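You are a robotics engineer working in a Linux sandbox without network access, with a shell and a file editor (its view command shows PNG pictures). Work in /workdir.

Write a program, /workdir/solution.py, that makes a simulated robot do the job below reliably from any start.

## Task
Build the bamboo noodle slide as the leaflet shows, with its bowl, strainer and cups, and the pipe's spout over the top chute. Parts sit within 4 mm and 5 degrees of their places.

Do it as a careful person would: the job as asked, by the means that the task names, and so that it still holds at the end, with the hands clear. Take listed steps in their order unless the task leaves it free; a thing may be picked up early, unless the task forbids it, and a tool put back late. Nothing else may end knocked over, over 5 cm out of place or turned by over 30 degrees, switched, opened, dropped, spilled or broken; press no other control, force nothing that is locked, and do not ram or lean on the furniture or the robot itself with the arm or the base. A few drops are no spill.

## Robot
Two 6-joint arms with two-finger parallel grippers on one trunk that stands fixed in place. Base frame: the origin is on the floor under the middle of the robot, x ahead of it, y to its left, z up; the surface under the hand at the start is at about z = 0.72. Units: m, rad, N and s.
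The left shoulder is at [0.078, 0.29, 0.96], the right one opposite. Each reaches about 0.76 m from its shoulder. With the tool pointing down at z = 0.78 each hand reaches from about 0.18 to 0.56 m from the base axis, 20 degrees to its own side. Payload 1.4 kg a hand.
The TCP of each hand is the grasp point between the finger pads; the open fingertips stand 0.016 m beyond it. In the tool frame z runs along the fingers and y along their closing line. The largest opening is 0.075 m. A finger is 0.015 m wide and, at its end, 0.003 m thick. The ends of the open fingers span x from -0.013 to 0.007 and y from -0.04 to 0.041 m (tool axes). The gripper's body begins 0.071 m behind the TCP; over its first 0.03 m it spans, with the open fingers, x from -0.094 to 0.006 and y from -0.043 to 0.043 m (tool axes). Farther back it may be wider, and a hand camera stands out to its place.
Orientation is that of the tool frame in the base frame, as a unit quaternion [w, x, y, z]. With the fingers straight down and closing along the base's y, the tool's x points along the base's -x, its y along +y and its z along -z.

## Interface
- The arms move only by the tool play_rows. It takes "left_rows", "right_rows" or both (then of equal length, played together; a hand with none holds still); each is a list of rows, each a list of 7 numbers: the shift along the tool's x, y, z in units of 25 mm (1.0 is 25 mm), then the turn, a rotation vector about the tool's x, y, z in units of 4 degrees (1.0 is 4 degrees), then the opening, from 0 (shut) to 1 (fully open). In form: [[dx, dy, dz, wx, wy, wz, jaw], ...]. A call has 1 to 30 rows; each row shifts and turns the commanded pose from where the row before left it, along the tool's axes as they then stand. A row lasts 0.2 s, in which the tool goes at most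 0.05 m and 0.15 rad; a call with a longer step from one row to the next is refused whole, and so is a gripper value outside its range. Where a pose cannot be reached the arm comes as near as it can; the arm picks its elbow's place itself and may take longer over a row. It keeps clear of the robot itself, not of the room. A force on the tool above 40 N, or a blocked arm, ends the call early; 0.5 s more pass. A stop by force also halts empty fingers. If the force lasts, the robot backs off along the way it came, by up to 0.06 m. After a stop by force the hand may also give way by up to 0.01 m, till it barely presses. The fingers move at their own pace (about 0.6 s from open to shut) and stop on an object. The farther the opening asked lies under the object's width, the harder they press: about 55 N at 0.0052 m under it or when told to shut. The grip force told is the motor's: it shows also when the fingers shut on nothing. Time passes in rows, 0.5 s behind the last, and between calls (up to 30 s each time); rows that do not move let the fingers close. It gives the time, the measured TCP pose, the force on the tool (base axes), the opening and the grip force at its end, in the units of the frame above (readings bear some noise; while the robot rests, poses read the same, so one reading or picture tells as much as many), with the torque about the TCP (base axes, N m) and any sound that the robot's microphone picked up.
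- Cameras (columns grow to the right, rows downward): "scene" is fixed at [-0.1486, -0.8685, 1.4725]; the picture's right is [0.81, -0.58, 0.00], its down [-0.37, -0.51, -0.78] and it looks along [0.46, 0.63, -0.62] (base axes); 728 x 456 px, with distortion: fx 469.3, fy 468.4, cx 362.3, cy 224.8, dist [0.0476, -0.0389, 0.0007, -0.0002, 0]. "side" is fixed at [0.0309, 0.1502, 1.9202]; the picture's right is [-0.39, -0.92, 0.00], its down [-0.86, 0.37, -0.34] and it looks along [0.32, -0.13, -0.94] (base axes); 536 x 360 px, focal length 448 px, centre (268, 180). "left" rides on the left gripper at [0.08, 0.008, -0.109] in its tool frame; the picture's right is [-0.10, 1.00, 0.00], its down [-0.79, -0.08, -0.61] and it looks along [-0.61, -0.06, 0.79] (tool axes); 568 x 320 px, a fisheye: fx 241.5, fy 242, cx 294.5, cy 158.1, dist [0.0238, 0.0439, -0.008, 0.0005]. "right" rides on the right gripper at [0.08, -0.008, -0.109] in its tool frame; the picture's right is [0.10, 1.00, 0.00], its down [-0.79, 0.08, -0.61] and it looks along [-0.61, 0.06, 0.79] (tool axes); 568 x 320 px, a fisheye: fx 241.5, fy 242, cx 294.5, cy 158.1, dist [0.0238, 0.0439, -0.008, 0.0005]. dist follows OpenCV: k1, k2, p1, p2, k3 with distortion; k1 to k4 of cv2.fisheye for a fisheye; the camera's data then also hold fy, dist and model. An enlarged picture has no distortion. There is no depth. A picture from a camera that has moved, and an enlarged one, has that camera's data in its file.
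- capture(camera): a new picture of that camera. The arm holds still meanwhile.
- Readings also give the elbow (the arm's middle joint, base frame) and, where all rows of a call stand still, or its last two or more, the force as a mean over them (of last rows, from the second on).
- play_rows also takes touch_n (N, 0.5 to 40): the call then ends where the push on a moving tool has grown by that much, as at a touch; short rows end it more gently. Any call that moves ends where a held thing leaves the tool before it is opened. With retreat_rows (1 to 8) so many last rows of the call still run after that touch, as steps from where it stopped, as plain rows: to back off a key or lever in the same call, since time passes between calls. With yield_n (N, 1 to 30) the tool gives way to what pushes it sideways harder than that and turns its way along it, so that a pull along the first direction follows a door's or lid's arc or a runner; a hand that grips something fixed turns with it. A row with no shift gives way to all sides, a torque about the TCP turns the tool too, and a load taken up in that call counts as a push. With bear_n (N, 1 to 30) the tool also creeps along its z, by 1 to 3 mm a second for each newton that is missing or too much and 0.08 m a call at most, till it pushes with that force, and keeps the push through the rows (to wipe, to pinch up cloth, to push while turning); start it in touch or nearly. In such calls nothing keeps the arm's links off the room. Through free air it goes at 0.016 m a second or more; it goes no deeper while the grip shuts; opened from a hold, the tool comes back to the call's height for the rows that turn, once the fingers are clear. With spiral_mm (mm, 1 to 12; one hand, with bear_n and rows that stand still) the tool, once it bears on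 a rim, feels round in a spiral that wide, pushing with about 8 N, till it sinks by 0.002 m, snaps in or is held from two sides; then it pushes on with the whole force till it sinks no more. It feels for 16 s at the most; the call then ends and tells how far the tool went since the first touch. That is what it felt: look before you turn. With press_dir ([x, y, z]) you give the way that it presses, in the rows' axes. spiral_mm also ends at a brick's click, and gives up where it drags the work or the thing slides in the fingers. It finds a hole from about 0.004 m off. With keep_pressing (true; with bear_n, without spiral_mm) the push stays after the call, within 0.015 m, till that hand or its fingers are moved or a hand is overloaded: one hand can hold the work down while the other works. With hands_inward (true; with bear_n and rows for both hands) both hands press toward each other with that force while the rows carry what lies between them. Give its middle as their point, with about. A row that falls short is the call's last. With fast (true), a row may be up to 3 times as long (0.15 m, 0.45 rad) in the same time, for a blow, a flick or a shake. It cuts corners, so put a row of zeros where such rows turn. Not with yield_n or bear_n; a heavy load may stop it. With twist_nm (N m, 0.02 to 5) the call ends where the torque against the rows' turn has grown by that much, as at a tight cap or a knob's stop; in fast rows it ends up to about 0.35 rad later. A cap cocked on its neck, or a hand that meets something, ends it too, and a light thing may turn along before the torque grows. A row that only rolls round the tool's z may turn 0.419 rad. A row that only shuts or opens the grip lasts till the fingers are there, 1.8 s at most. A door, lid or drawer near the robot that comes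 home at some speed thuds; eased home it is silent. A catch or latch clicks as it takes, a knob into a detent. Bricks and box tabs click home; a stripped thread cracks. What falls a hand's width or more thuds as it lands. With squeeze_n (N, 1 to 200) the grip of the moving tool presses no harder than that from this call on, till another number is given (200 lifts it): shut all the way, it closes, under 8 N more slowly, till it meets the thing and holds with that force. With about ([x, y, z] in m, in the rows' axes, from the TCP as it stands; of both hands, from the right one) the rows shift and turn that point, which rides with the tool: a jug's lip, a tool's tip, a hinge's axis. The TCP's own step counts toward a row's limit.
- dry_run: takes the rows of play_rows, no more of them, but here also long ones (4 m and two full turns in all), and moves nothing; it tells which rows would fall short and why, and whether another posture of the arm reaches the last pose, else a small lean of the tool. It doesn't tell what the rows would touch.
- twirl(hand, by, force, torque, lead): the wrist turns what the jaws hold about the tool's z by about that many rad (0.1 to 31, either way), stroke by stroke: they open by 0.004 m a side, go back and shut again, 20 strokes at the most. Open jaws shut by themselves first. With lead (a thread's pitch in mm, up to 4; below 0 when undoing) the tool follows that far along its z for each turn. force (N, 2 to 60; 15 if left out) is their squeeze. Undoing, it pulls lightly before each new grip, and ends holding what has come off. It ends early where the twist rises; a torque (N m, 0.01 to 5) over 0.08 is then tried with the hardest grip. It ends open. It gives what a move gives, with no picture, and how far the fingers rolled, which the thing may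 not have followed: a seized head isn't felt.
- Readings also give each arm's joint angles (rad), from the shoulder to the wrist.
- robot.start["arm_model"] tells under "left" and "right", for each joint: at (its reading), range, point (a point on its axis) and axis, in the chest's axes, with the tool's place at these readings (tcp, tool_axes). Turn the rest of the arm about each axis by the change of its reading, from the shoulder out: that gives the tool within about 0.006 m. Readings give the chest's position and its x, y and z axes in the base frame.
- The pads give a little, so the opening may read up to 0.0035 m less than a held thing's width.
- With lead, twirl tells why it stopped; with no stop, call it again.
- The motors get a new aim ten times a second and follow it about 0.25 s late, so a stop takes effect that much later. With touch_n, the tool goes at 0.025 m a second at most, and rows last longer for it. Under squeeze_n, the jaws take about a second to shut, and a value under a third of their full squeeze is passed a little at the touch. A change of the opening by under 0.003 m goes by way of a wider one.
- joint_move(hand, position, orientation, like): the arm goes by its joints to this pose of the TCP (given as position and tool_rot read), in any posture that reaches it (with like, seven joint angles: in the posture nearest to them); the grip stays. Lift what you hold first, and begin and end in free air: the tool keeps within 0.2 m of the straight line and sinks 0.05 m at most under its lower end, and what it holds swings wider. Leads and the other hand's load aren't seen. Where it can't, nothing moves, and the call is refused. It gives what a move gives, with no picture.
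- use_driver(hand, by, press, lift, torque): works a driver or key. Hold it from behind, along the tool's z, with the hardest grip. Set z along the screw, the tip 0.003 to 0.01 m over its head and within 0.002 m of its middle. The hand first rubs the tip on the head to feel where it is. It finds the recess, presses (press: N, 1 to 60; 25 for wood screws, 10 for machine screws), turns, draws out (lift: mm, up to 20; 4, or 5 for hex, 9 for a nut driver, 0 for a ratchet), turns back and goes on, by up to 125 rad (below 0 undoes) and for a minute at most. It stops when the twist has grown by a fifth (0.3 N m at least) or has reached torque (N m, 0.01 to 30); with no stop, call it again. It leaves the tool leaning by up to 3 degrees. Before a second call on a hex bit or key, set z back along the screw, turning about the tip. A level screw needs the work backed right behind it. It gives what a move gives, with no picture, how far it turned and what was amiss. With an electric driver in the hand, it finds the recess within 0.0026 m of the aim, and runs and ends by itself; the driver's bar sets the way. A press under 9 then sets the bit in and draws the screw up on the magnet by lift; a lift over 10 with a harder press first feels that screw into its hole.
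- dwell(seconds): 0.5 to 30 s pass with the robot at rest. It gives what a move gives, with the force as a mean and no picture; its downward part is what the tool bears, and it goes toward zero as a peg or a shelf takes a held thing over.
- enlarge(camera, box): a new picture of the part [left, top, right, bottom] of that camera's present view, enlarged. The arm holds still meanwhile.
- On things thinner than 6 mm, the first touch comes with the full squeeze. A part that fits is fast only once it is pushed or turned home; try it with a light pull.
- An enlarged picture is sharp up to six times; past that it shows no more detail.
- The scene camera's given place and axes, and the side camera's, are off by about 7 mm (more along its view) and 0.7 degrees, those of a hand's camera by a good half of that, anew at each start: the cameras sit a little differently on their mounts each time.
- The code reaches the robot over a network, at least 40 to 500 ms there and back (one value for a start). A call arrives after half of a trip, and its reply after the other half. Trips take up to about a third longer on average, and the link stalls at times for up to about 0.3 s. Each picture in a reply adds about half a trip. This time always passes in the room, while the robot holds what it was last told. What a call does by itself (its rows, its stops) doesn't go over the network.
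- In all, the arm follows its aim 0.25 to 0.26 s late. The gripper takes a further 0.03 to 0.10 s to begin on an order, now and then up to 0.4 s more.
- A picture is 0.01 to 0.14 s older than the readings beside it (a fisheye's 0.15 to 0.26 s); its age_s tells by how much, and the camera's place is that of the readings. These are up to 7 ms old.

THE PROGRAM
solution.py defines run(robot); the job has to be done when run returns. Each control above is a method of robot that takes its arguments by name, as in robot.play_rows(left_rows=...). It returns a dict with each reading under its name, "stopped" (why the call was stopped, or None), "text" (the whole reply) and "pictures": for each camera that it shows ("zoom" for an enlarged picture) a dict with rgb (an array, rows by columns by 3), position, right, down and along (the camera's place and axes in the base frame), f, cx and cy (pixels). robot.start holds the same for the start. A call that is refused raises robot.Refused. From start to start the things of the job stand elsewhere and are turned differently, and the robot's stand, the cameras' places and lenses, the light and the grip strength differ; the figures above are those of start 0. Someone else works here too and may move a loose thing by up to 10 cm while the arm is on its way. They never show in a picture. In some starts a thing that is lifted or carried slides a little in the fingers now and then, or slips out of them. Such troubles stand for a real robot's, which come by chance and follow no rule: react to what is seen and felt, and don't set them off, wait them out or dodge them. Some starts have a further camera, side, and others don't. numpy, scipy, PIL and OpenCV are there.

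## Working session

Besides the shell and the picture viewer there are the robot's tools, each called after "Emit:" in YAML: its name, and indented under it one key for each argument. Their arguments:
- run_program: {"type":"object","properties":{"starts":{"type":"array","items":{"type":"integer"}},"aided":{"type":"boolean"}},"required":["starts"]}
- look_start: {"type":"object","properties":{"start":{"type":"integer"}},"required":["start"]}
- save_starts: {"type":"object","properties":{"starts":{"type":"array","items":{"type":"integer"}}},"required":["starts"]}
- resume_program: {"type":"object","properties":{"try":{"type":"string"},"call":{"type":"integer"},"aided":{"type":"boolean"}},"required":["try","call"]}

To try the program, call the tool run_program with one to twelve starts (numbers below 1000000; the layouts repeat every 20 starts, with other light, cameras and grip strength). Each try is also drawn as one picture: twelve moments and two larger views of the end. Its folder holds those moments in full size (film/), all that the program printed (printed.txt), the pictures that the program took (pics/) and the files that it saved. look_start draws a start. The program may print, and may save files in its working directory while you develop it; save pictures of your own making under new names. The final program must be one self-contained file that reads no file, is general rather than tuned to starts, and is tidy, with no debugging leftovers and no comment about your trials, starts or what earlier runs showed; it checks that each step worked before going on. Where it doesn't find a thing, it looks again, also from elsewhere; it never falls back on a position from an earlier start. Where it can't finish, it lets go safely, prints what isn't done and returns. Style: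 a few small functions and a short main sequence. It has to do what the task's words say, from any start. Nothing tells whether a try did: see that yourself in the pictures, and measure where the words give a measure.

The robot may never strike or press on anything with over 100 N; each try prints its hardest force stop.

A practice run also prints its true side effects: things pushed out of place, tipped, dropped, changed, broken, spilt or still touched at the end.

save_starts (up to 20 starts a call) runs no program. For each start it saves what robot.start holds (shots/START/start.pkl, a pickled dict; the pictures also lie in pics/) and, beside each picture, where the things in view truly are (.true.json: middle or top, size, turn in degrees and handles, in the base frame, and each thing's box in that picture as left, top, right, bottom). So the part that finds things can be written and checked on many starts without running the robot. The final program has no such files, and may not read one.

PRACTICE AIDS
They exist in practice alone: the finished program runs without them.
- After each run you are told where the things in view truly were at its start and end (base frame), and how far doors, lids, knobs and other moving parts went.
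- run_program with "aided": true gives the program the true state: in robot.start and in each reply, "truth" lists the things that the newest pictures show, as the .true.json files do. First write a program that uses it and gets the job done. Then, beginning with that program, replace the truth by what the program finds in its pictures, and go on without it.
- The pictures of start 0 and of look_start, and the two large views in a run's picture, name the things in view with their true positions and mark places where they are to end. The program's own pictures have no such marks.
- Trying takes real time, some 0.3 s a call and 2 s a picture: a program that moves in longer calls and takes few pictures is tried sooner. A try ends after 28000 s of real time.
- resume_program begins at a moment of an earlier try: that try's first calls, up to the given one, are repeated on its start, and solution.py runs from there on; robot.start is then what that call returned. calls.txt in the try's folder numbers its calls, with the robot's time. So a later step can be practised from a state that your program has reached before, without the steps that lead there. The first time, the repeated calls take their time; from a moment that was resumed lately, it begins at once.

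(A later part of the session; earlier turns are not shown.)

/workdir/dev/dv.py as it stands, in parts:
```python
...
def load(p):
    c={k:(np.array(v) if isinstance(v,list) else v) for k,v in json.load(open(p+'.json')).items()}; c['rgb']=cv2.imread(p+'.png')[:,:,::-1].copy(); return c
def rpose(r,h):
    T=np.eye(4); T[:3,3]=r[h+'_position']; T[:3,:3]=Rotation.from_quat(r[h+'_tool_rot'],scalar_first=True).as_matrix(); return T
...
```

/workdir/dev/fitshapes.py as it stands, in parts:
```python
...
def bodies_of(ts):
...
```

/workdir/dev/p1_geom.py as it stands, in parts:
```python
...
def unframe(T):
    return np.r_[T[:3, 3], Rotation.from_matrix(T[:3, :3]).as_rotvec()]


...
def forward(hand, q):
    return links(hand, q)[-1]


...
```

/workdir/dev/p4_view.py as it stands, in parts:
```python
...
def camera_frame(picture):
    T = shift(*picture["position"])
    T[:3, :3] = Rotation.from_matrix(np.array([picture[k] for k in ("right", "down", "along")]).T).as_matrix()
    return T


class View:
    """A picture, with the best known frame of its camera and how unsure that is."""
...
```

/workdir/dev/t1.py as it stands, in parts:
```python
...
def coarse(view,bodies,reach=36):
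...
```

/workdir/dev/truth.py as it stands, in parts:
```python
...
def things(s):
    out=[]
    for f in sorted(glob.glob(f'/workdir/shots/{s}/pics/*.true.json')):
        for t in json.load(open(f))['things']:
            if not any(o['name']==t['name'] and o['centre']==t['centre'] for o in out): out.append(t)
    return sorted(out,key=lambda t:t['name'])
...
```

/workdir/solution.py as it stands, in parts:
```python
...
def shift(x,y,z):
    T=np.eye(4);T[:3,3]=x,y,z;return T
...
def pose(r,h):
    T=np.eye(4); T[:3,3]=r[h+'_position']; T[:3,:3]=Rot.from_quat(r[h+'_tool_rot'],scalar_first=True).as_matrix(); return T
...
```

Emit:
run_program:
  starts: [0,6]

```text
start 0: the program crashed; ended at 21 s after 20 calls; force stops 0; side effects: none; picture: runs/007_start0/film.png
truly, at the start (base frame, m): noodle slide base middle [0.433, -0.099, 0.737], turned -89.0 degrees; short red banded post middle [0.394, -0.509, 0.748], turned -167.0 degrees; short red banded post middle [0.261, -0.162, 0.748], turned -88.0 degrees; bamboo chute middle [0.314, 0.164, 0.748], turned -179.0 degrees; medium yellow banded post middle [0.407, -0.365, 0.787], turned -97.0 degrees; medium yellow banded post middle [0.4, -0.422, 0.787], turned -97.0 degrees; bamboo chute middle [0.438, 0.236, 0.748], turned -2.0 degrees; tall blue banded post middle [0.465, -0.372, 0.812], turned -97.0 degrees; tall blue banded post middle [0.458, -0.429, 0.812], turned -97.0 degrees; bamboo chute middle [0.483, 0.391, 0.748], turned 135.0 degrees; bamboo water pipe middle [0.584, -0.444, 0.838], turned -71.0 degrees; blue drip bowl middle [0.34, -0.605, 0.741], turned -102.0 degrees; woven strainer middle [0.241, -0.384, 0.737], turned -82.0 degrees; white dipping cup middle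 [0.229, 0.015, 0.745], turned 31.0 degrees; white dipping cup middle [0.241, -0.232, 0.745], turned -3.0 degrees; cane holder middle [0.432, -0.397, 0.734], turned -97.0 degrees
truly, at the end (base frame, m): noodle slide base middle [0.433, -0.099, 0.737], turned -89.0 degrees; short red banded post middle [0.394, -0.509, 0.748], turned -167.0 degrees; short red banded post middle [0.261, -0.162, 0.748], turned -88.0 degrees; bamboo chute middle [0.314, 0.164, 0.748], turned -179.0 degrees; medium yellow banded post middle [0.407, -0.365, 0.787], turned -97.0 degrees; medium yellow banded post middle [0.4, -0.422, 0.787], turned -97.0 degrees; bamboo chute middle [0.438, 0.236, 0.748], turned -2.0 degrees; tall blue banded post middle [0.465, -0.372, 0.812], turned -97.0 degrees; tall blue banded post middle [0.458, -0.429, 0.812], turned -97.0 degrees; bamboo chute middle [0.483, 0.391, 0.748], turned 135.0 degrees; bamboo water pipe middle [0.584, -0.444, 0.838], turned -71.0 degrees; blue drip bowl middle [0.34, -0.605, 0.741], turned -102.0 degrees; woven strainer middle [0.241, -0.384, 0.737], turned -82.0 degrees; white dipping cup middle [0.229, 0.015, 0.745], turned 31.0 degrees; white dipping cup middle [0.241, -0.232, 0.745], turned -3.0 degrees; leaflet middle [0.688, -0.154, 0.853], turned -93.0 degrees
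Traceback (most recent call last):
  File "solution.py", line 61, in run
    play(h,[b,b,w+s*DB*.5,w+s*DB*.8,f],'B',w,pic=True)
    ~~~~^^^^^^^^^^^^^^^^^^^^^^^^^^^^^^^^^^^^^^^^^^^^^^
  File "solution.py", line 45, in play
    for i in range(0,len(rows),30): r=robot.play_rows(**{h+'_rows':rows[i:i+30]})
                                      ~~~~~~~~~~~~~~~^^^^^^^^^^^^^^^^^^^^^^^^^^^^
Refused: row 1 steps farther than a row can; nothing moved

start 6: the program crashed; ended at 22 s after 20 calls; force stops 0; side effects: none; picture: runs/007_start6/film.png
truly, at the start (base frame, m): noodle slide base middle [0.435, -0.045, 0.737], turned -86.0 degrees; short red banded post middle [0.344, -0.435, 0.748], turned -124.0 degrees; short red banded post middle [0.415, -0.425, 0.748], turned 25.0 degrees; bamboo chute middle [0.394, 0.205, 0.748], turned 179.0 degrees; medium yellow banded post middle [0.384, -0.3, 0.787], turned -88.0 degrees; medium yellow banded post middle [0.386, -0.358, 0.787], turned -88.0 degrees; bamboo chute middle [0.524, 0.304, 0.748], turned -11.0 degrees; tall blue banded post middle [0.442, -0.298, 0.812], turned -88.0 degrees; tall blue banded post middle [0.444, -0.356, 0.812], turned -88.0 degrees; bamboo chute middle [0.411, 0.424, 0.748], turned -14.0 degrees; bamboo water pipe middle [0.612, -0.391, 0.838], turned -52.0 degrees; blue drip bowl middle [0.233, -0.486, 0.741], turned 43.0 degrees; woven strainer middle [0.222, -0.32, 0.737], turned 110.0 degrees; white dipping cup middle [0.215, 0.219, 0.745], turned 152.0 degrees; white dipping cup middle [0.254, -0.193, 0.745], turned 163.0 degrees; cane holder middle [0.414, -0.328, 0.734], turned -88.0 degrees
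truly, at the end (base frame, m): noodle slide base middle [0.435, -0.045, 0.737], turned -86.0 degrees; short red banded post middle [0.344, -0.435, 0.748], turned -124.0 degrees; short red banded post middle [0.415, -0.425, 0.748], turned 25.0 degrees; bamboo chute middle [0.394, 0.205, 0.748], turned 179.0 degrees; medium yellow banded post middle [0.384, -0.3, 0.787], turned -88.0 degrees; medium yellow banded post middle [0.386, -0.358, 0.787], turned -88.0 degrees; bamboo chute middle [0.524, 0.304, 0.748], turned -11.0 degrees; tall blue banded post middle [0.442, -0.298, 0.812], turned -88.0 degrees; tall blue banded post middle [0.444, -0.356, 0.812], turned -88.0 degrees; bamboo chute middle [0.411, 0.424, 0.748], turned -14.0 degrees; bamboo water pipe middle [0.612, -0.391, 0.838], turned -52.0 degrees; blue drip bowl middle [0.233, -0.486, 0.741], turned 43.0 degrees; woven strainer middle [0.222, -0.32, 0.737], turned 110.0 degrees; white dipping cup middle [0.215, 0.219, 0.745], turned 152.0 degrees; white dipping cup middle [0.254, -0.193, 0.745], turned 163.0 degrees; leaflet middle [0.711, -0.115, 0.853], turned -91.0 degrees
Traceback (most recent call last):
  File "solution.py", line 61, in run
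    play(h,[b,b,w+s*DB*.5,w+s*DB*.8,f],'B',w,pic=True)
    ~~~~^^^^^^^^^^^^^^^^^^^^^^^^^^^^^^^^^^^^^^^^^^^^^^
  File "solution.py", line 45, in play
    for i in range(0,len(rows),30): r=robot.play_rows(**{h+'_rows':rows[i:i+30]})
                                      ~~~~~~~~~~~~~~~^^^^^^^^^^^^^^^^^^^^^^^^^^^^
Refused: row 1 steps farther than a row can; nothing moved
```

```bash
cd /workdir/dev; ls -l --time-style=full-iso ../runs/00[78]*/{solution.py,log.pkl}; cat > t4.py <<'E'
from fs3 import *
np.set_printoptions(precision=1,suppress=True,linewidth=190)
for run,st in(('007_start0',0),('008_start6',6)):
  L=pickle.load(open(f'/workdir/runs/{run}/log.pkl','rb')); board=[b for b in bodies_of(things(st)) if b.model=='b'][0]; ref=None;t=0
  for e in L:
    r=e['r'];h=e['h']; dt=r['time']-t;t=r['time']
    if e['want'] is None: continue
    q=np.delete(r[h+'_joint angles'],2); ql=q-np.array([.9,.15,.12,.45,.2,.8])*(e['cmd']-q); W=forward(h,e['want'])
    s=f"{e['tag']} {dt:.1f} cmd-q {((e['cmd']-q)*1e3).round().astype(int)} link err {(forward(h,ql)-W)[:3,3]*1e3} F {r[h+'_contact_force']}"
    if 'pic' in e:
        v=View(e['pic']); mount=inv(rpose(L[3]['r'],h))@camera_frame(L[5]['pic']) if 0 else shift(.08,-.008,-.109); coarse(v,[board]); fit(v,[board]); fit(v,[board],(2,2,2))
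        if ref is None: M_=inv(rpose(r,h))@camera_frame(e['pic'])
        Tt=v.pose@inv(M_); d=np.r_[(Tt-W)[:3,3]*1e3,np.degrees(unframe(Tt@inv(W))[3:])]
        if ref is None: ref=d
        s+=f' true {d-ref}'
    if st==0 or e['tag']!='A': print(s)
E
python3 t4.py
```

```text
-rw-r--r-- 1 agent agent 3841 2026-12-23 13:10:13.292473596 +0000 ../runs/007_start0/solution.py
-rw-r--r-- 1 agent agent 3841 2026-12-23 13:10:17.720687764 +0000 ../runs/007_start6/solution.pyls: cannot access '../runs/00[78]*/log.pkl': No such file or directory
Traceback (most recent call last):
  File "/workdir/dev/t4.py", line 4, in <module>
    L=pickle.load(open(f'/workdir/runs/{run}/log.pkl','rb')); board=[b for b in bodies_of(things(st)) if b.model=='b'][0]; ref=None;t=0
                  ~~~~^^^^^^^^^^^^^^^^^^^^^^^^^^^^^^^^^^^^^
FileNotFoundError: [Errno 2] No such file or directory: '/workdir/runs/007_start0/log.pkl'
```

```bash
cd /workdir; ls; ls dev runs
```

```text
dev
pics
runs
shots
solution.py
start0
v
dev:
ba.py
cal0.pkl
cal1.pkl
cam.py
dv.py
exp1.py
exp2.py
exp3.py
fake0.py
fit1.pkl
fitshapes.py
fs2.py
fs3.py
kin.py
mont.py
p1_geom.py
p2_mesh.py
p3_shapes.py
p4_view.py
rect.py
t1.py
t2.py
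t3.py
t4.py
truth.py
vp.pkl

runs:
002_start0
003_start0
004_start0
005_start0
006_start4
007_start0
007_start6
```

```bash
cd /workdir/dev; cat kin.py exp3.py t4.py
```

```text
import numpy as np
from scipy.spatial.transform import Rotation as Rot
SIDE={'left':1.0,'right':-1.0}
LOW=np.array([-2.583,-1.536,0.035,-1.536,0.035,-2.059]); HIGH=np.array([3.019,2.059,3.054,1.536,3.107,2.059])
def rot(axis,a):
    a=np.asarray(a,float); c,s=np.cos(a),np.sin(a); T=np.zeros(a.shape+(4,4)); T[...,3,3]=T[...,axis,axis]=1
    i,j=(axis+1)%3,(axis+2)%3; T[...,i,i]=T[...,j,j]=c; T[...,j,i]=s; T[...,i,j]=-s; return T
def shift(x,y,z):
    T=np.eye(4);T[:3,3]=x,y,z;return T
def links(hand,q):
    q=np.asarray(q,float); s=-SIDE[hand]
    a=shift(.06,-.3*s,.96)@rot(2,s*q[...,0])
    b=a@shift(.02,0,0)@rot(1,q[...,1])
    c=b@shift(0,0,.264)@rot(1,q[...,2])
    d=c@shift(-.06,0,.245)@rot(1,q[...,3])
    e=d@shift(0,0,.074)@rot(0,s*(q[...,4]-np.pi/2))
    f=e@rot(2,s*q[...,5])@shift(.044,0,.1663)
    return a,b,c,d,e,f
def fk(hand,q): return links(hand,q)[-1]
def ik(hand,T):
    s=-SIDE[hand]; R=T[...,:3,:3]
    W=T[...,:3,3]-.044*R[...,0]-.1663*R[...,2]-[.06,-.3*s,.96]
    a1=np.arctan2(W[...,1],W[...,0]); M=rot(2,-a1)[...,:3,:3]@R
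    pitch=np.arctan2(M[...,0,2],M[...,2,2])%(2*np.pi)
    a5=-np.arcsin(np.clip(M[...,1,2],-1,1)); a6=np.arctan2(M[...,1,0],M[...,1,1])
    r=np.hypot(W[...,0],W[...,1])-.02-.074*np.sin(pitch); z=W[...,2]-.074*np.cos(pitch)
    L1,L2=.264,np.hypot(.06,.245)
    with np.errstate(invalid='ignore'): bend=np.arccos((r*r+z*z-L1*L1-L2*L2)/(2*L1*L2))
    q2=np.arctan2(r,z)-np.arctan2(L2*np.sin(bend),L1+L2*np.cos(bend)); q3=bend+np.arctan2(.06,.245)
    return np.stack([s*a1,q2,q3,pitch-q2-q3,s*a5+np.pi/2,s*a6],-1)
def pose(r,h):
    T=np.eye(4); T[:3,3]=r[h+'_position']; T[:3,:3]=Rot.from_quat(r[h+'_tool_rot'],scalar_first=True).as_matrix(); return T
def joints(r,h): return np.delete(np.array(r[h+'_joint angles']),2)
def row(A,B,jaw):
    D=np.linalg.inv(A)@B
    return [*(D[:3,3]/.025),*(Rot.from_matrix(D[:3,:3]).as_rotvec()/np.radians(4)),jaw]
def tool(p,az,tilt,roll):
    return shift(*p)@rot(2,az)@rot(1,np.pi-tilt)@rot(2,roll)
import pickle
def run(robot):
    log=[]; rng=np.random.default_rng(1); cmd={h:ik(h,pose(robot.start,h)) for h in SIDE}
    DB=np.array([8,29,24,24,14,48])/1e3
    def play(h,qs,tag,want=None,pic=False):
        Ts=list(fk(h,np.vstack([cmd[h],qs]))); rows=[row(a,b,1) for a,b in zip(Ts,Ts[1:])]; cmd[h]=np.array(qs[-1])
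        for i in range(0,len(rows),30): r=robot.play_rows(**{h+'_rows':rows[i:i+30]})
        e=dict(tag=tag,h=h,cmd=cmd[h].copy(),want=want,r=r); log.append(e)
        if pic: e['pic']=robot.capture(camera=h)['pictures'][h]
        return r
    def go(h,q,tag='go',**k):
        n=int(max(np.abs(q-cmd[h]).max()/.07,2))+1
        return play(h,cmd[h]+(q-cmd[h])*np.linspace(0,1,n+1)[1:,None],tag,**k)
    go('left',np.array([-.6,0.,1.6,1.3,1.57,0]))
    h='right'; go(h,np.array([.3,0,1.45,1.3,1.57,0]))
    for T in(tool([.50,-.10,.84],.4,.3,.3),):
        q=ik(h,T); s=np.sign(ik(h,shift(0,0,-.02)@T)-q+1e-6)
        go(h,ik(h,shift(0,0,.03)@T)-s*DB)
        for k in range(12):
            w=ik(h,shift(0,0,.024-.003*k)@T); play(h,[w+s*DB],'A',w,pic=k%3==2)
        for k in range(8):
            w=ik(h,shift(*rng.normal(0,.002,3))@T); b=w-s*(DB+.01); f=w+s*DB
            play(h,[b,b,w+s*DB*.5,w+s*DB*.8,f],'B',w,pic=True)
        r=robot.dwell(seconds=2); log.append(dict(tag='dwell',h=h,cmd=cmd[h].copy(),want=w,r=r))
        for k in range(6):
            w=ik(h,shift(*rng.normal(0,.002,3))@T)
            play(h,[w+s*DB*a for a in(1.4,1.4,-1.25,-1.25,1.1,1.1,-1,-1,.9,.9,-.8,-.8,.7,.7,-.6,-.6,0)],'C',w,pic=True)
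        for k in range(3):
            w=ik(h,shift(0,0,.02)@T); b=w-s*(DB+.01); play(h,[b,b,w+s*DB*.5,w+s*DB*.8,w+s*DB],'D0',w)
            ws=[ik(h,shift(0,0,z)@T) for z in np.linspace(.02,0,[3,7,15][k])[1:]]; play(h,[w+s*DB for w in ws],'D1',ws[-1],pic=True)
    pickle.dump(log,open('log.pkl','wb'))
from fs3 import *
np.set_printoptions(precision=1,suppress=True,linewidth=190)
for run,st in(('007_start0',0),('008_start6',6)):
  L=pickle.load(open(f'/workdir/runs/{run}/log.pkl','rb')); board=[b for b in bodies_of(things(st)) if b.model=='b'][0]; ref=None;t=0
  for e in L:
    r=e['r'];h=e['h']; dt=r['time']-t;t=r['time']
    if e['want'] is None: continue
    q=np.delete(r[h+'_joint angles'],2); ql=q-np.array([.9,.15,.12,.45,.2,.8])*(e['cmd']-q); W=forward(h,e['want'])
    s=f"{e['tag']} {dt:.1f} cmd-q {((e['cmd']-q)*1e3).round().astype(int)} link err {(forward(h,ql)-W)[:3,3]*1e3} F {r[h+'_contact_force']}"
    if 'pic' in e:
        v=View(e['pic']); mount=inv(rpose(L[3]['r'],h))@camera_frame(L[5]['pic']) if 0 else shift(.08,-.008,-.109); coarse(v,[board]); fit(v,[board]); fit(v,[board],(2,2,2))
        if ref is None: M_=inv(rpose(r,h))@camera_frame(e['pic'])
        Tt=v.pose@inv(M_); d=np.r_[(Tt-W)[:3,3]*1e3,np.degrees(unframe(Tt@inv(W))[3:])]
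        if ref is None: ref=d
        s+=f' true {d-ref}'
    if st==0 or e['tag']!='A': print(s)
```

```bash
cd /workdir/dev; cat p1_geom.py p2_mesh.py p3_shapes.py p4_view.py
```

```text
"""Builds the bamboo noodle slide in the order that its leaflet shows.

Every part has a model. Pictures are matched against the models' edges, which gives the places
of the parts, the true place of each camera, and how a part sits in the hand.
"""
import itertools

import cv2
import numpy as np
from scipy import ndimage
from scipy.optimize import least_squares
from scipy.spatial.transform import Rotation

# ---------------------------------------------------------------- frames

X, Y, Z = np.eye(3)
inv, norm = np.linalg.inv, np.linalg.norm


def shift(x=0.0, y=0.0, z=0.0):
    T = np.eye(4)
    T[:3, 3] = x, y, z
    return T


def turn(axis, angle):
    """Frames turned about the x (0), y (1) or z (2) axis."""
    angle = np.asarray(angle, float)
    T = np.zeros(angle.shape + (4, 4))
    i, j = (axis + 1) % 3, (axis + 2) % 3
    T[..., 3, 3] = T[..., axis, axis] = 1
    T[..., i, i] = T[..., j, j] = np.cos(angle)
    T[..., j, i] = np.sin(angle)
    T[..., i, j] = -np.sin(angle)
    return T


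def frame(six):
    """The frame of a shift and a rotation vector."""
    T = shift(*six[:3])
    T[:3, :3] = cv2.Rodrigues(np.array(six[3:6], float))[0]
    return T


def unframe(T):
    return np.r_[T[:3, 3], Rotation.from_matrix(T[:3, :3]).as_rotvec()]


def apply(T, points):
    return np.asarray(points) @ np.swapaxes(T[..., :3, :3], -1, -2) + (T[:3, 3] if T.ndim == 2 else T[..., None, :3, 3])


def unit(v):
    return v / np.maximum(norm(v, axis=-1, keepdims=True), 1e-12)


def yaw_of(T):
    return np.arctan2(T[1, 0] - T[0, 1], T[0, 0] + T[1, 1])


def wrap(angle):
    return (angle + np.pi) % (2 * np.pi) - np.pi


# ---------------------------------------------------------------- the arms' kinematics

SIDE = {"left": 1.0, "right": -1.0}
JOINT_LOW = np.array([-2.583, -1.536, 0.035, -1.536, 0.035, -2.059])
JOINT_HIGH = np.array([3.019, 2.059, 3.054, 1.536, 3.107, 2.059])


def links(hand, q):
    """Frames of the six links; the last is the tool's."""
    q, s = np.asarray(q, float), -SIDE[hand]
    a = shift(0.06, -0.3 * s, 0.96) @ turn(2, s * q[..., 0])
    b = a @ shift(0.02) @ turn(1, q[..., 1])
    c = b @ shift(z=0.264) @ turn(1, q[..., 2])
    d = c @ shift(-0.06, 0, 0.245) @ turn(1, q[..., 3])
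    e = d @ shift(z=0.074) @ turn(0, s * (q[..., 4] - np.pi / 2))
    return a, b, c, d, e, e @ turn(2, s * q[..., 5]) @ shift(0.044, 0, 0.1663)


def forward(hand, q):
    return links(hand, q)[-1]


def inverse(hand, T):
    """Joint angles for tool frames; NaN where the arm is too short."""
    s, R = -SIDE[hand], T[..., :3, :3]
    wrist = T[..., :3, 3] - 0.044 * R[..., 0] - 0.1663 * R[..., 2] - [0.06, -0.3 * s, 0.96]
    swing = np.arctan2(wrist[..., 1], wrist[..., 0])
    M = turn(2, -swing)[..., :3, :3] @ R
    pitch = np.arctan2(M[..., 0, 2], M[..., 2, 2]) % (2 * np.pi)
    r = np.hypot(wrist[..., 0], wrist[..., 1]) - 0.02 - 0.074 * np.sin(pitch)
    z = wrist[..., 2] - 0.074 * np.cos(pitch)
    upper, fore = 0.264, np.hypot(0.06, 0.245)
    with np.errstate(invalid="ignore"):
        bend = np.arccos((r * r + z * z - upper ** 2 - fore ** 2) / (2 * upper * fore))
    shoulder = np.arctan2(r, z) - np.arctan2(fore * np.sin(bend), upper + fore * np.cos(bend))
    elbow = bend + np.arctan2(0.06, 0.245)
    return np.stack([s * swing, shoulder, elbow, pitch - shoulder - elbow,
                     np.pi / 2 - s * np.arcsin(np.clip(M[..., 1, 2], -1, 1)),
                     s * np.arctan2(M[..., 1, 0], M[..., 1, 1])], -1)


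# ---------------------------------------------------------------- meshes

class Mesh:
    """Quads with a colour each. Flat ones lie under everything else and are drawn first."""

    def __init__(self, grids):
        """grids: (points[rows, columns, 3], a colour for each strip between rows, flat)."""
        quads = [np.stack([g[:-1, :-1], g[:-1, 1:], g[1:, 1:], g[1:, :-1]], 2).reshape(-1, 4, 3) for g, _, _ in grids]
        self.grids, self.quads = grids, np.concatenate(quads)
        self.colour = np.concatenate([np.repeat(np.array(c, float), g.shape[1] - 1, 0) for g, c, _ in grids])
        self.flat = np.concatenate([np.full(len(q), flat) for q, (_, _, flat) in zip(quads, grids)])
        self.normal = unit(np.cross(self.quads[:, 2] - self.quads[:, 0], self.quads[:, 3] - self.quads[:, 1]))
        self.centre = self.quads.mean(1)
        self._find_edges()

    def _find_edges(self):
        ends = np.stack([self.quads, np.roll(self.quads, -1, 1)], 2).reshape(-1, 2, 3)
        faces = {}
        for k in np.flatnonzero(norm(ends[:, 0] - ends[:, 1], axis=1) > 1e-6):
            faces.setdefault(tuple(np.round(ends[k].sum(0) * 2e5 + 0.123).astype(int)), []).append(k)
        pairs = np.array([(v[0], v[-1]) for v in faces.values()])
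        self.edge_index, self.edges, self.sides = pairs[:, 0], ends[pairs[:, 0]], pairs // 4
        a, b = self.sides.T
        self.marked = ((a == b) | ((self.normal[a] * self.normal[b]).sum(1) < 0.8)
                       | (self.colour[a] != self.colour[b]).any(1))


def lathe(profile, at=np.eye(4), sides=24, flat=False):
    """A turned shape. profile: (radius mm, height mm, colour up to the next point), solid on its left."""
    rows, colours = [], []
    for (r0, z0, colour), (r1, z1, _) in zip(profile, profile[1:]):
        pieces = int(np.hypot(r1 - r0, z1 - z0) / 14) + 1
        rows += list(np.linspace((r0, z0), (r1, z1), pieces, endpoint=False))
        colours += [colour] * pieces
    r, z = np.array(rows + [profile[-1][:2]]).T[:, :, None] / 1000
    angle = np.linspace(0, 2 * np.pi, sides + 1)
    return [(apply(at, np.stack([r * np.cos(angle), r * np.sin(angle), z + 0 * angle], -1)), colours, flat)]


def sheet(corners, colour, step=0.02, flat=False):
    """A quad, its corners counter-clockwise as seen from outside, cut into small ones."""
    a, b, c, d = np.array(corners, float)
    columns, rows = (int(norm(e - a) / step + 1e-6) + 2 for e in (b, d))
    return [(np.linspace(np.linspace(a, b, columns), np.linspace(d, c, columns), rows), [colour] * (rows - 1), flat)]


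def prism(bottom, top, colour, step=0.02, flat=False):
    """The solid between two quads, both counter-clockwise as seen from the top."""
    walls = [[bottom[i], bottom[(i + 1) % 4], top[(i + 1) % 4], top[i]] for i in range(4)]
    return sum((sheet(f, colour, step, flat) for f in walls + [top, bottom[::-1]]), [])


def block(low, high, colour, **options):
    plan = [(low[0], low[1]), (high[0], low[1]), (high[0], high[1]), (low[0], high[1])]
    return prism([(*p, low[2]) for p in plan], [(*p, high[2]) for p in plan], colour, **options)


TABLE, DECK = 0.72, 0.735
TABLE_GREY = (190, 190, 190)
WOOD, PALE, WHITE = (130, 95, 76), (215, 195, 155), (195, 195, 195)
RED, YELLOW, BLUE = (180, 66, 62), (225, 185, 70), (55, 80, 155)
def dim(c,k): return tuple(k*x for x in c)
BP=dict(r1=(-76.3,-54),r2=(53.7,-54),y1=(-13.7,-1.1),y2=(97.6,66),b1=(-109.8,76.2),b2=(20.4,76.3),w=(-176.4,76),c1=(-165.3,-72),c2=(-165.4,-1.8),bowl=(142.3,-50.4),sock=(18.3,12.6,35,1.5),cup=(27.5,23,22),big=(38,33,22),deck=(19,1.5,1.5),plate=(-200,-108,200,108))
def board_grids(P):
    dk,bv,z0=P['deck']; x0,y0,x1,y1=P['plate']
    def rect(i,z): return np.array([(x0+i,y0+i,z),(x1-i,y0+i,z),(x1-i,y1-i,z),(x0+i,y1-i,z)])/1000
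    def walls(a,b): return sum((sheet([a[i],a[(i+1)%4],b[(i+1)%4],b[i]],WOOD,.0207,True) for i in range(4)),[])
    g=walls(rect(0,z0),rect(0,dk-bv))+walls(rect(0,dk-bv),rect(bv,dk))+sheet(rect(bv,dk),WOOD,.0207,True)
    def ring(at,ro,ri,h,c,k): return lathe([(ro,dk,c),(ro,h,c),(ri,h,dim(c,k)),(ri,dk,c)],shift(*np.array(at)/1000))
    ro,ri,h,ch=P['sock']
    for n,c in dict(r1=RED,r2=RED,y1=YELLOW,y2=YELLOW,b1=BLUE,b2=BLUE,w=WHITE).items(): g+=lathe([(ro,dk,c),(ro,h,c),(ri+ch,h,c),(ri,h-ch,dim(c,.5)),(ri,dk,dim(WOOD,.3)),(0,dk,c)],shift(*np.array(P[n])/1000))
    for n in('c1','c2'): g+=ring(P[n],*P['cup'],PALE,.8)
    return g+ring(P['bowl'],*P['big'],PALE,.8)
# ---------------------------------------------------------------- pictures

TONES = np.array([[1, -1, 0], [0.5, 0.5, -1], [0.2, 0.2, 0.2]], np.float32)


def tones(rgb):
    """Two hues and a brightness whose differences depend on neither exposure nor colour cast."""
    return np.log(np.asarray(rgb, np.float32) + 12) @ TONES.T


def camera_frame(picture):
    T = shift(*picture["position"])
    T[:3, :3] = Rotation.from_matrix(np.array([picture[k] for k in ("right", "down", "along")]).T).as_matrix()
    return T


class View:
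    """A picture, with the best known frame of its camera and how unsure that is."""

    def __init__(self, picture, pose=None, doubt=(0.004, 0.01)):
        self.picture, self.doubt = picture, doubt
        self.pose = camera_frame(picture) if pose is None else pose
        self.size = np.array(picture["rgb"].shape[1::-1])
        self.focal = np.array([picture["f"], picture.get("fy", picture["f"])])
        self.middle = np.array([picture["cx"], picture["cy"]])
        self.rgb = cv2.GaussianBlur(picture["rgb"].astype(np.float32), (0, 0), 0.7)
        self.blockers = []

    def pixels(self, P):
        """Pixels of points given in the camera's frame."""
        k = self.picture.get("dist", np.zeros(5))
        if self.picture.get("model") == "fisheye":
            r = np.maximum(np.hypot(P[..., :1], P[..., 1:2]), 1e-9)
            angle = np.minimum(np.arctan2(r, P[..., 2:]), 1.7)
            p = P[..., :2] / r * angle * np.polyval([*k[3::-1], 1], angle ** 2)
        else:
            p = P[..., :2] / np.maximum(P[..., 2:], 1e-3)
            if np.any(k):
                r2 = np.minimum((p * p).sum(-1, keepdims=True), 1.2)
                p = p * (np.polyval([k[4], k[1], k[0], 1], r2) + 2 * (p @ k[[3, 2]])[..., None]) + r2 * k[[3, 2]]
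        return p * self.focal + self.middle

    def project(self, points):
        return self.pixels(apply(inv(self.pose), points))

    def shows(self, pixels, border=3):
        inside = ((pixels >= border) & (pixels < self.size - 1 - border)).all(-1)
        if self.picture.get("model") == "fisheye":
            inside &= norm((pixels - self.middle) / self.focal, axis=-1) < 1.1
        return inside

    def sample(self, pixels, image=None):
        flat = np.asarray(pixels, np.float32).reshape(len(pixels), -1, 2)
        found = cv2.remap(self.rgb if image is None else image, flat, None, cv2.INTER_LINEAR,
                          borderMode=cv2.BORDER_REPLICATE)
        return found.reshape(pixels.shape[:-1] + found.shape[2:])


class Sketch:
    """What a view should show of some bodies (each with a mesh and a pose), face by face."""

    def __init__(self, view, bodies):
        self.view, self.bodies = view, list(bodies) + view.blockers
        to_camera = [inv(view.pose) @ b.pose for b in self.bodies]
        quads = np.concatenate([apply(T, b.mesh.quads) for T, b in zip(to_camera, self.bodies)])
        self.normal = np.concatenate([b.mesh.normal @ T[:3, :3].T for T, b in zip(to_camera, self.bodies)])
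        upward = self.normal @ view.pose[2, :3]
        colour = np.concatenate([b.mesh.colour for b in self.bodies]) * (0.8 + 0.2 * upward[:, None])
        self.colour = np.vstack([colour, TABLE_GREY])
        self.owner = np.r_[np.repeat(np.arange(len(self.bodies)), [len(b.mesh.quads) for b in self.bodies]), -1]
        centre, corners = quads.mean(1), view.pixels(quads)
        self.offset = (centre * self.normal).sum(1)
        self.front = self.offset < 0
        shown = np.flatnonzero(self.front & (quads[..., 2] > 0.015).all(1)
                               & (corners.max(1) > 0).all(1) & (corners.min(1) < view.size).all(1))
        depth = norm(centre, axis=1) + 10 * np.concatenate([b.mesh.flat for b in self.bodies])
        corners = np.round(np.clip(corners, -3e4, 3e4) * 8).astype(np.int32)
        self.faces = np.full(view.size[::-1], -1, np.int32)
        for face in shown[np.argsort(-depth[shown])]:
            cv2.fillConvexPoly(self.faces, corners[face], int(face), 8, 3)

    def face_at(self, pixels):
        u, v = np.clip(np.round(pixels), 0, self.view.size - 1).astype(int).T
        return self.faces[v, u]

    def edges(self, body, spacing=4.0):
        """Points on the body's visible edges, the edges' normals in the picture, and the step in tone across."""
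        view, mesh, index = self.view, body.mesh, self.bodies.index(body)
        T = inv(view.pose) @ body.pose
        a, b = self.front[self.owner[:-1] == index][mesh.sides].T
        ends = mesh.edges[(a != b) | (a & mesh.marked)]
        ends = ends[(apply(T, ends)[..., 2] > 0.015).all(1)]
        along = np.diff(view.pixels(apply(T, ends)), axis=1)[:, 0]
        length = np.cumsum(np.minimum(norm(along, axis=1), 200))
        marks = np.arange(spacing / 2, length[-1] if len(length) else 0, spacing)
        k = np.searchsorted(length, marks)
        share = (length[k] - marks) / np.minimum(norm(along[k], axis=1), 200)
        points = ends[k, 1] + share[:, None] * (ends[k, 0] - ends[k, 1])
        seen, normals = apply(T, points), unit(along[k]) @ [[0, 1], [-1, 0]]
        pixels = view.pixels(seen)
        sides = [self.face_at(pixels + d * normals) for d in (-1.6, 1.6)]
        good = view.shows(pixels) & ((self.owner[sides[0]] == index) | (self.owner[sides[1]] == index))
        for face in sides + [self.face_at(pixels)]:
            meets = self.offset[face] / np.minimum((self.normal[face] * seen).sum(1), -1e-9)
            good &= (face < 0) | ((1 - meets) * norm(seen, axis=1) < 0.004)
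        step = tones(self.colour[sides[1]]) - tones(self.colour[sides[0]])
        good &= norm(step, axis=1) > 0.06
        return points[good], normals[good], step[good]


def likeness(found, expected):
    """How well steps in tone match the expected ones: 0 to 1."""
    size = norm(expected, axis=-1)
    along = np.maximum((found * expected).sum(-1) / size, 0)
    return along ** 3 / (((found * found).sum(-1) + 1e-6) * (along + 0.3 * size + 0.02))


def match_edges(view, pixels, normals, steps, reach):
    """The offset of the best matching edge near each point, and how well it matches."""
    stride = max(0.5, reach / 12)
    offsets = np.arange(-np.ceil(reach / stride) - 1, np.ceil(reach / stride) + 2) * stride
    line = pixels[:, None] + offsets[:, None] * normals[:, None]
    ahead, behind = (view.sample(line + s * max(1.0, stride) * normals[:, None]) for s in (1, -1))
    like = likeness(tones(ahead) - tones(behind), steps[:, None])
    sharp = np.where(like > 0.02, norm(ahead - behind, axis=-1), 0)
    before, here, after = sharp[:, :-2], sharp[:, 1:-1], sharp[:, 2:]
    merit = like[:, 1:-1] * ((here >= before) & (here > after)) * np.exp(-(offsets[1:-1] / reach) ** 2)
    best = np.arange(len(merit)), merit.argmax(1)
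    fine = 0.5 * (before - after)[best] / np.minimum((before + after - 2 * here)[best], -1e-9)
    return offsets[1:-1][best[1]] + np.clip(fine, -0.5, 0.5) * stride, merit[best]
```

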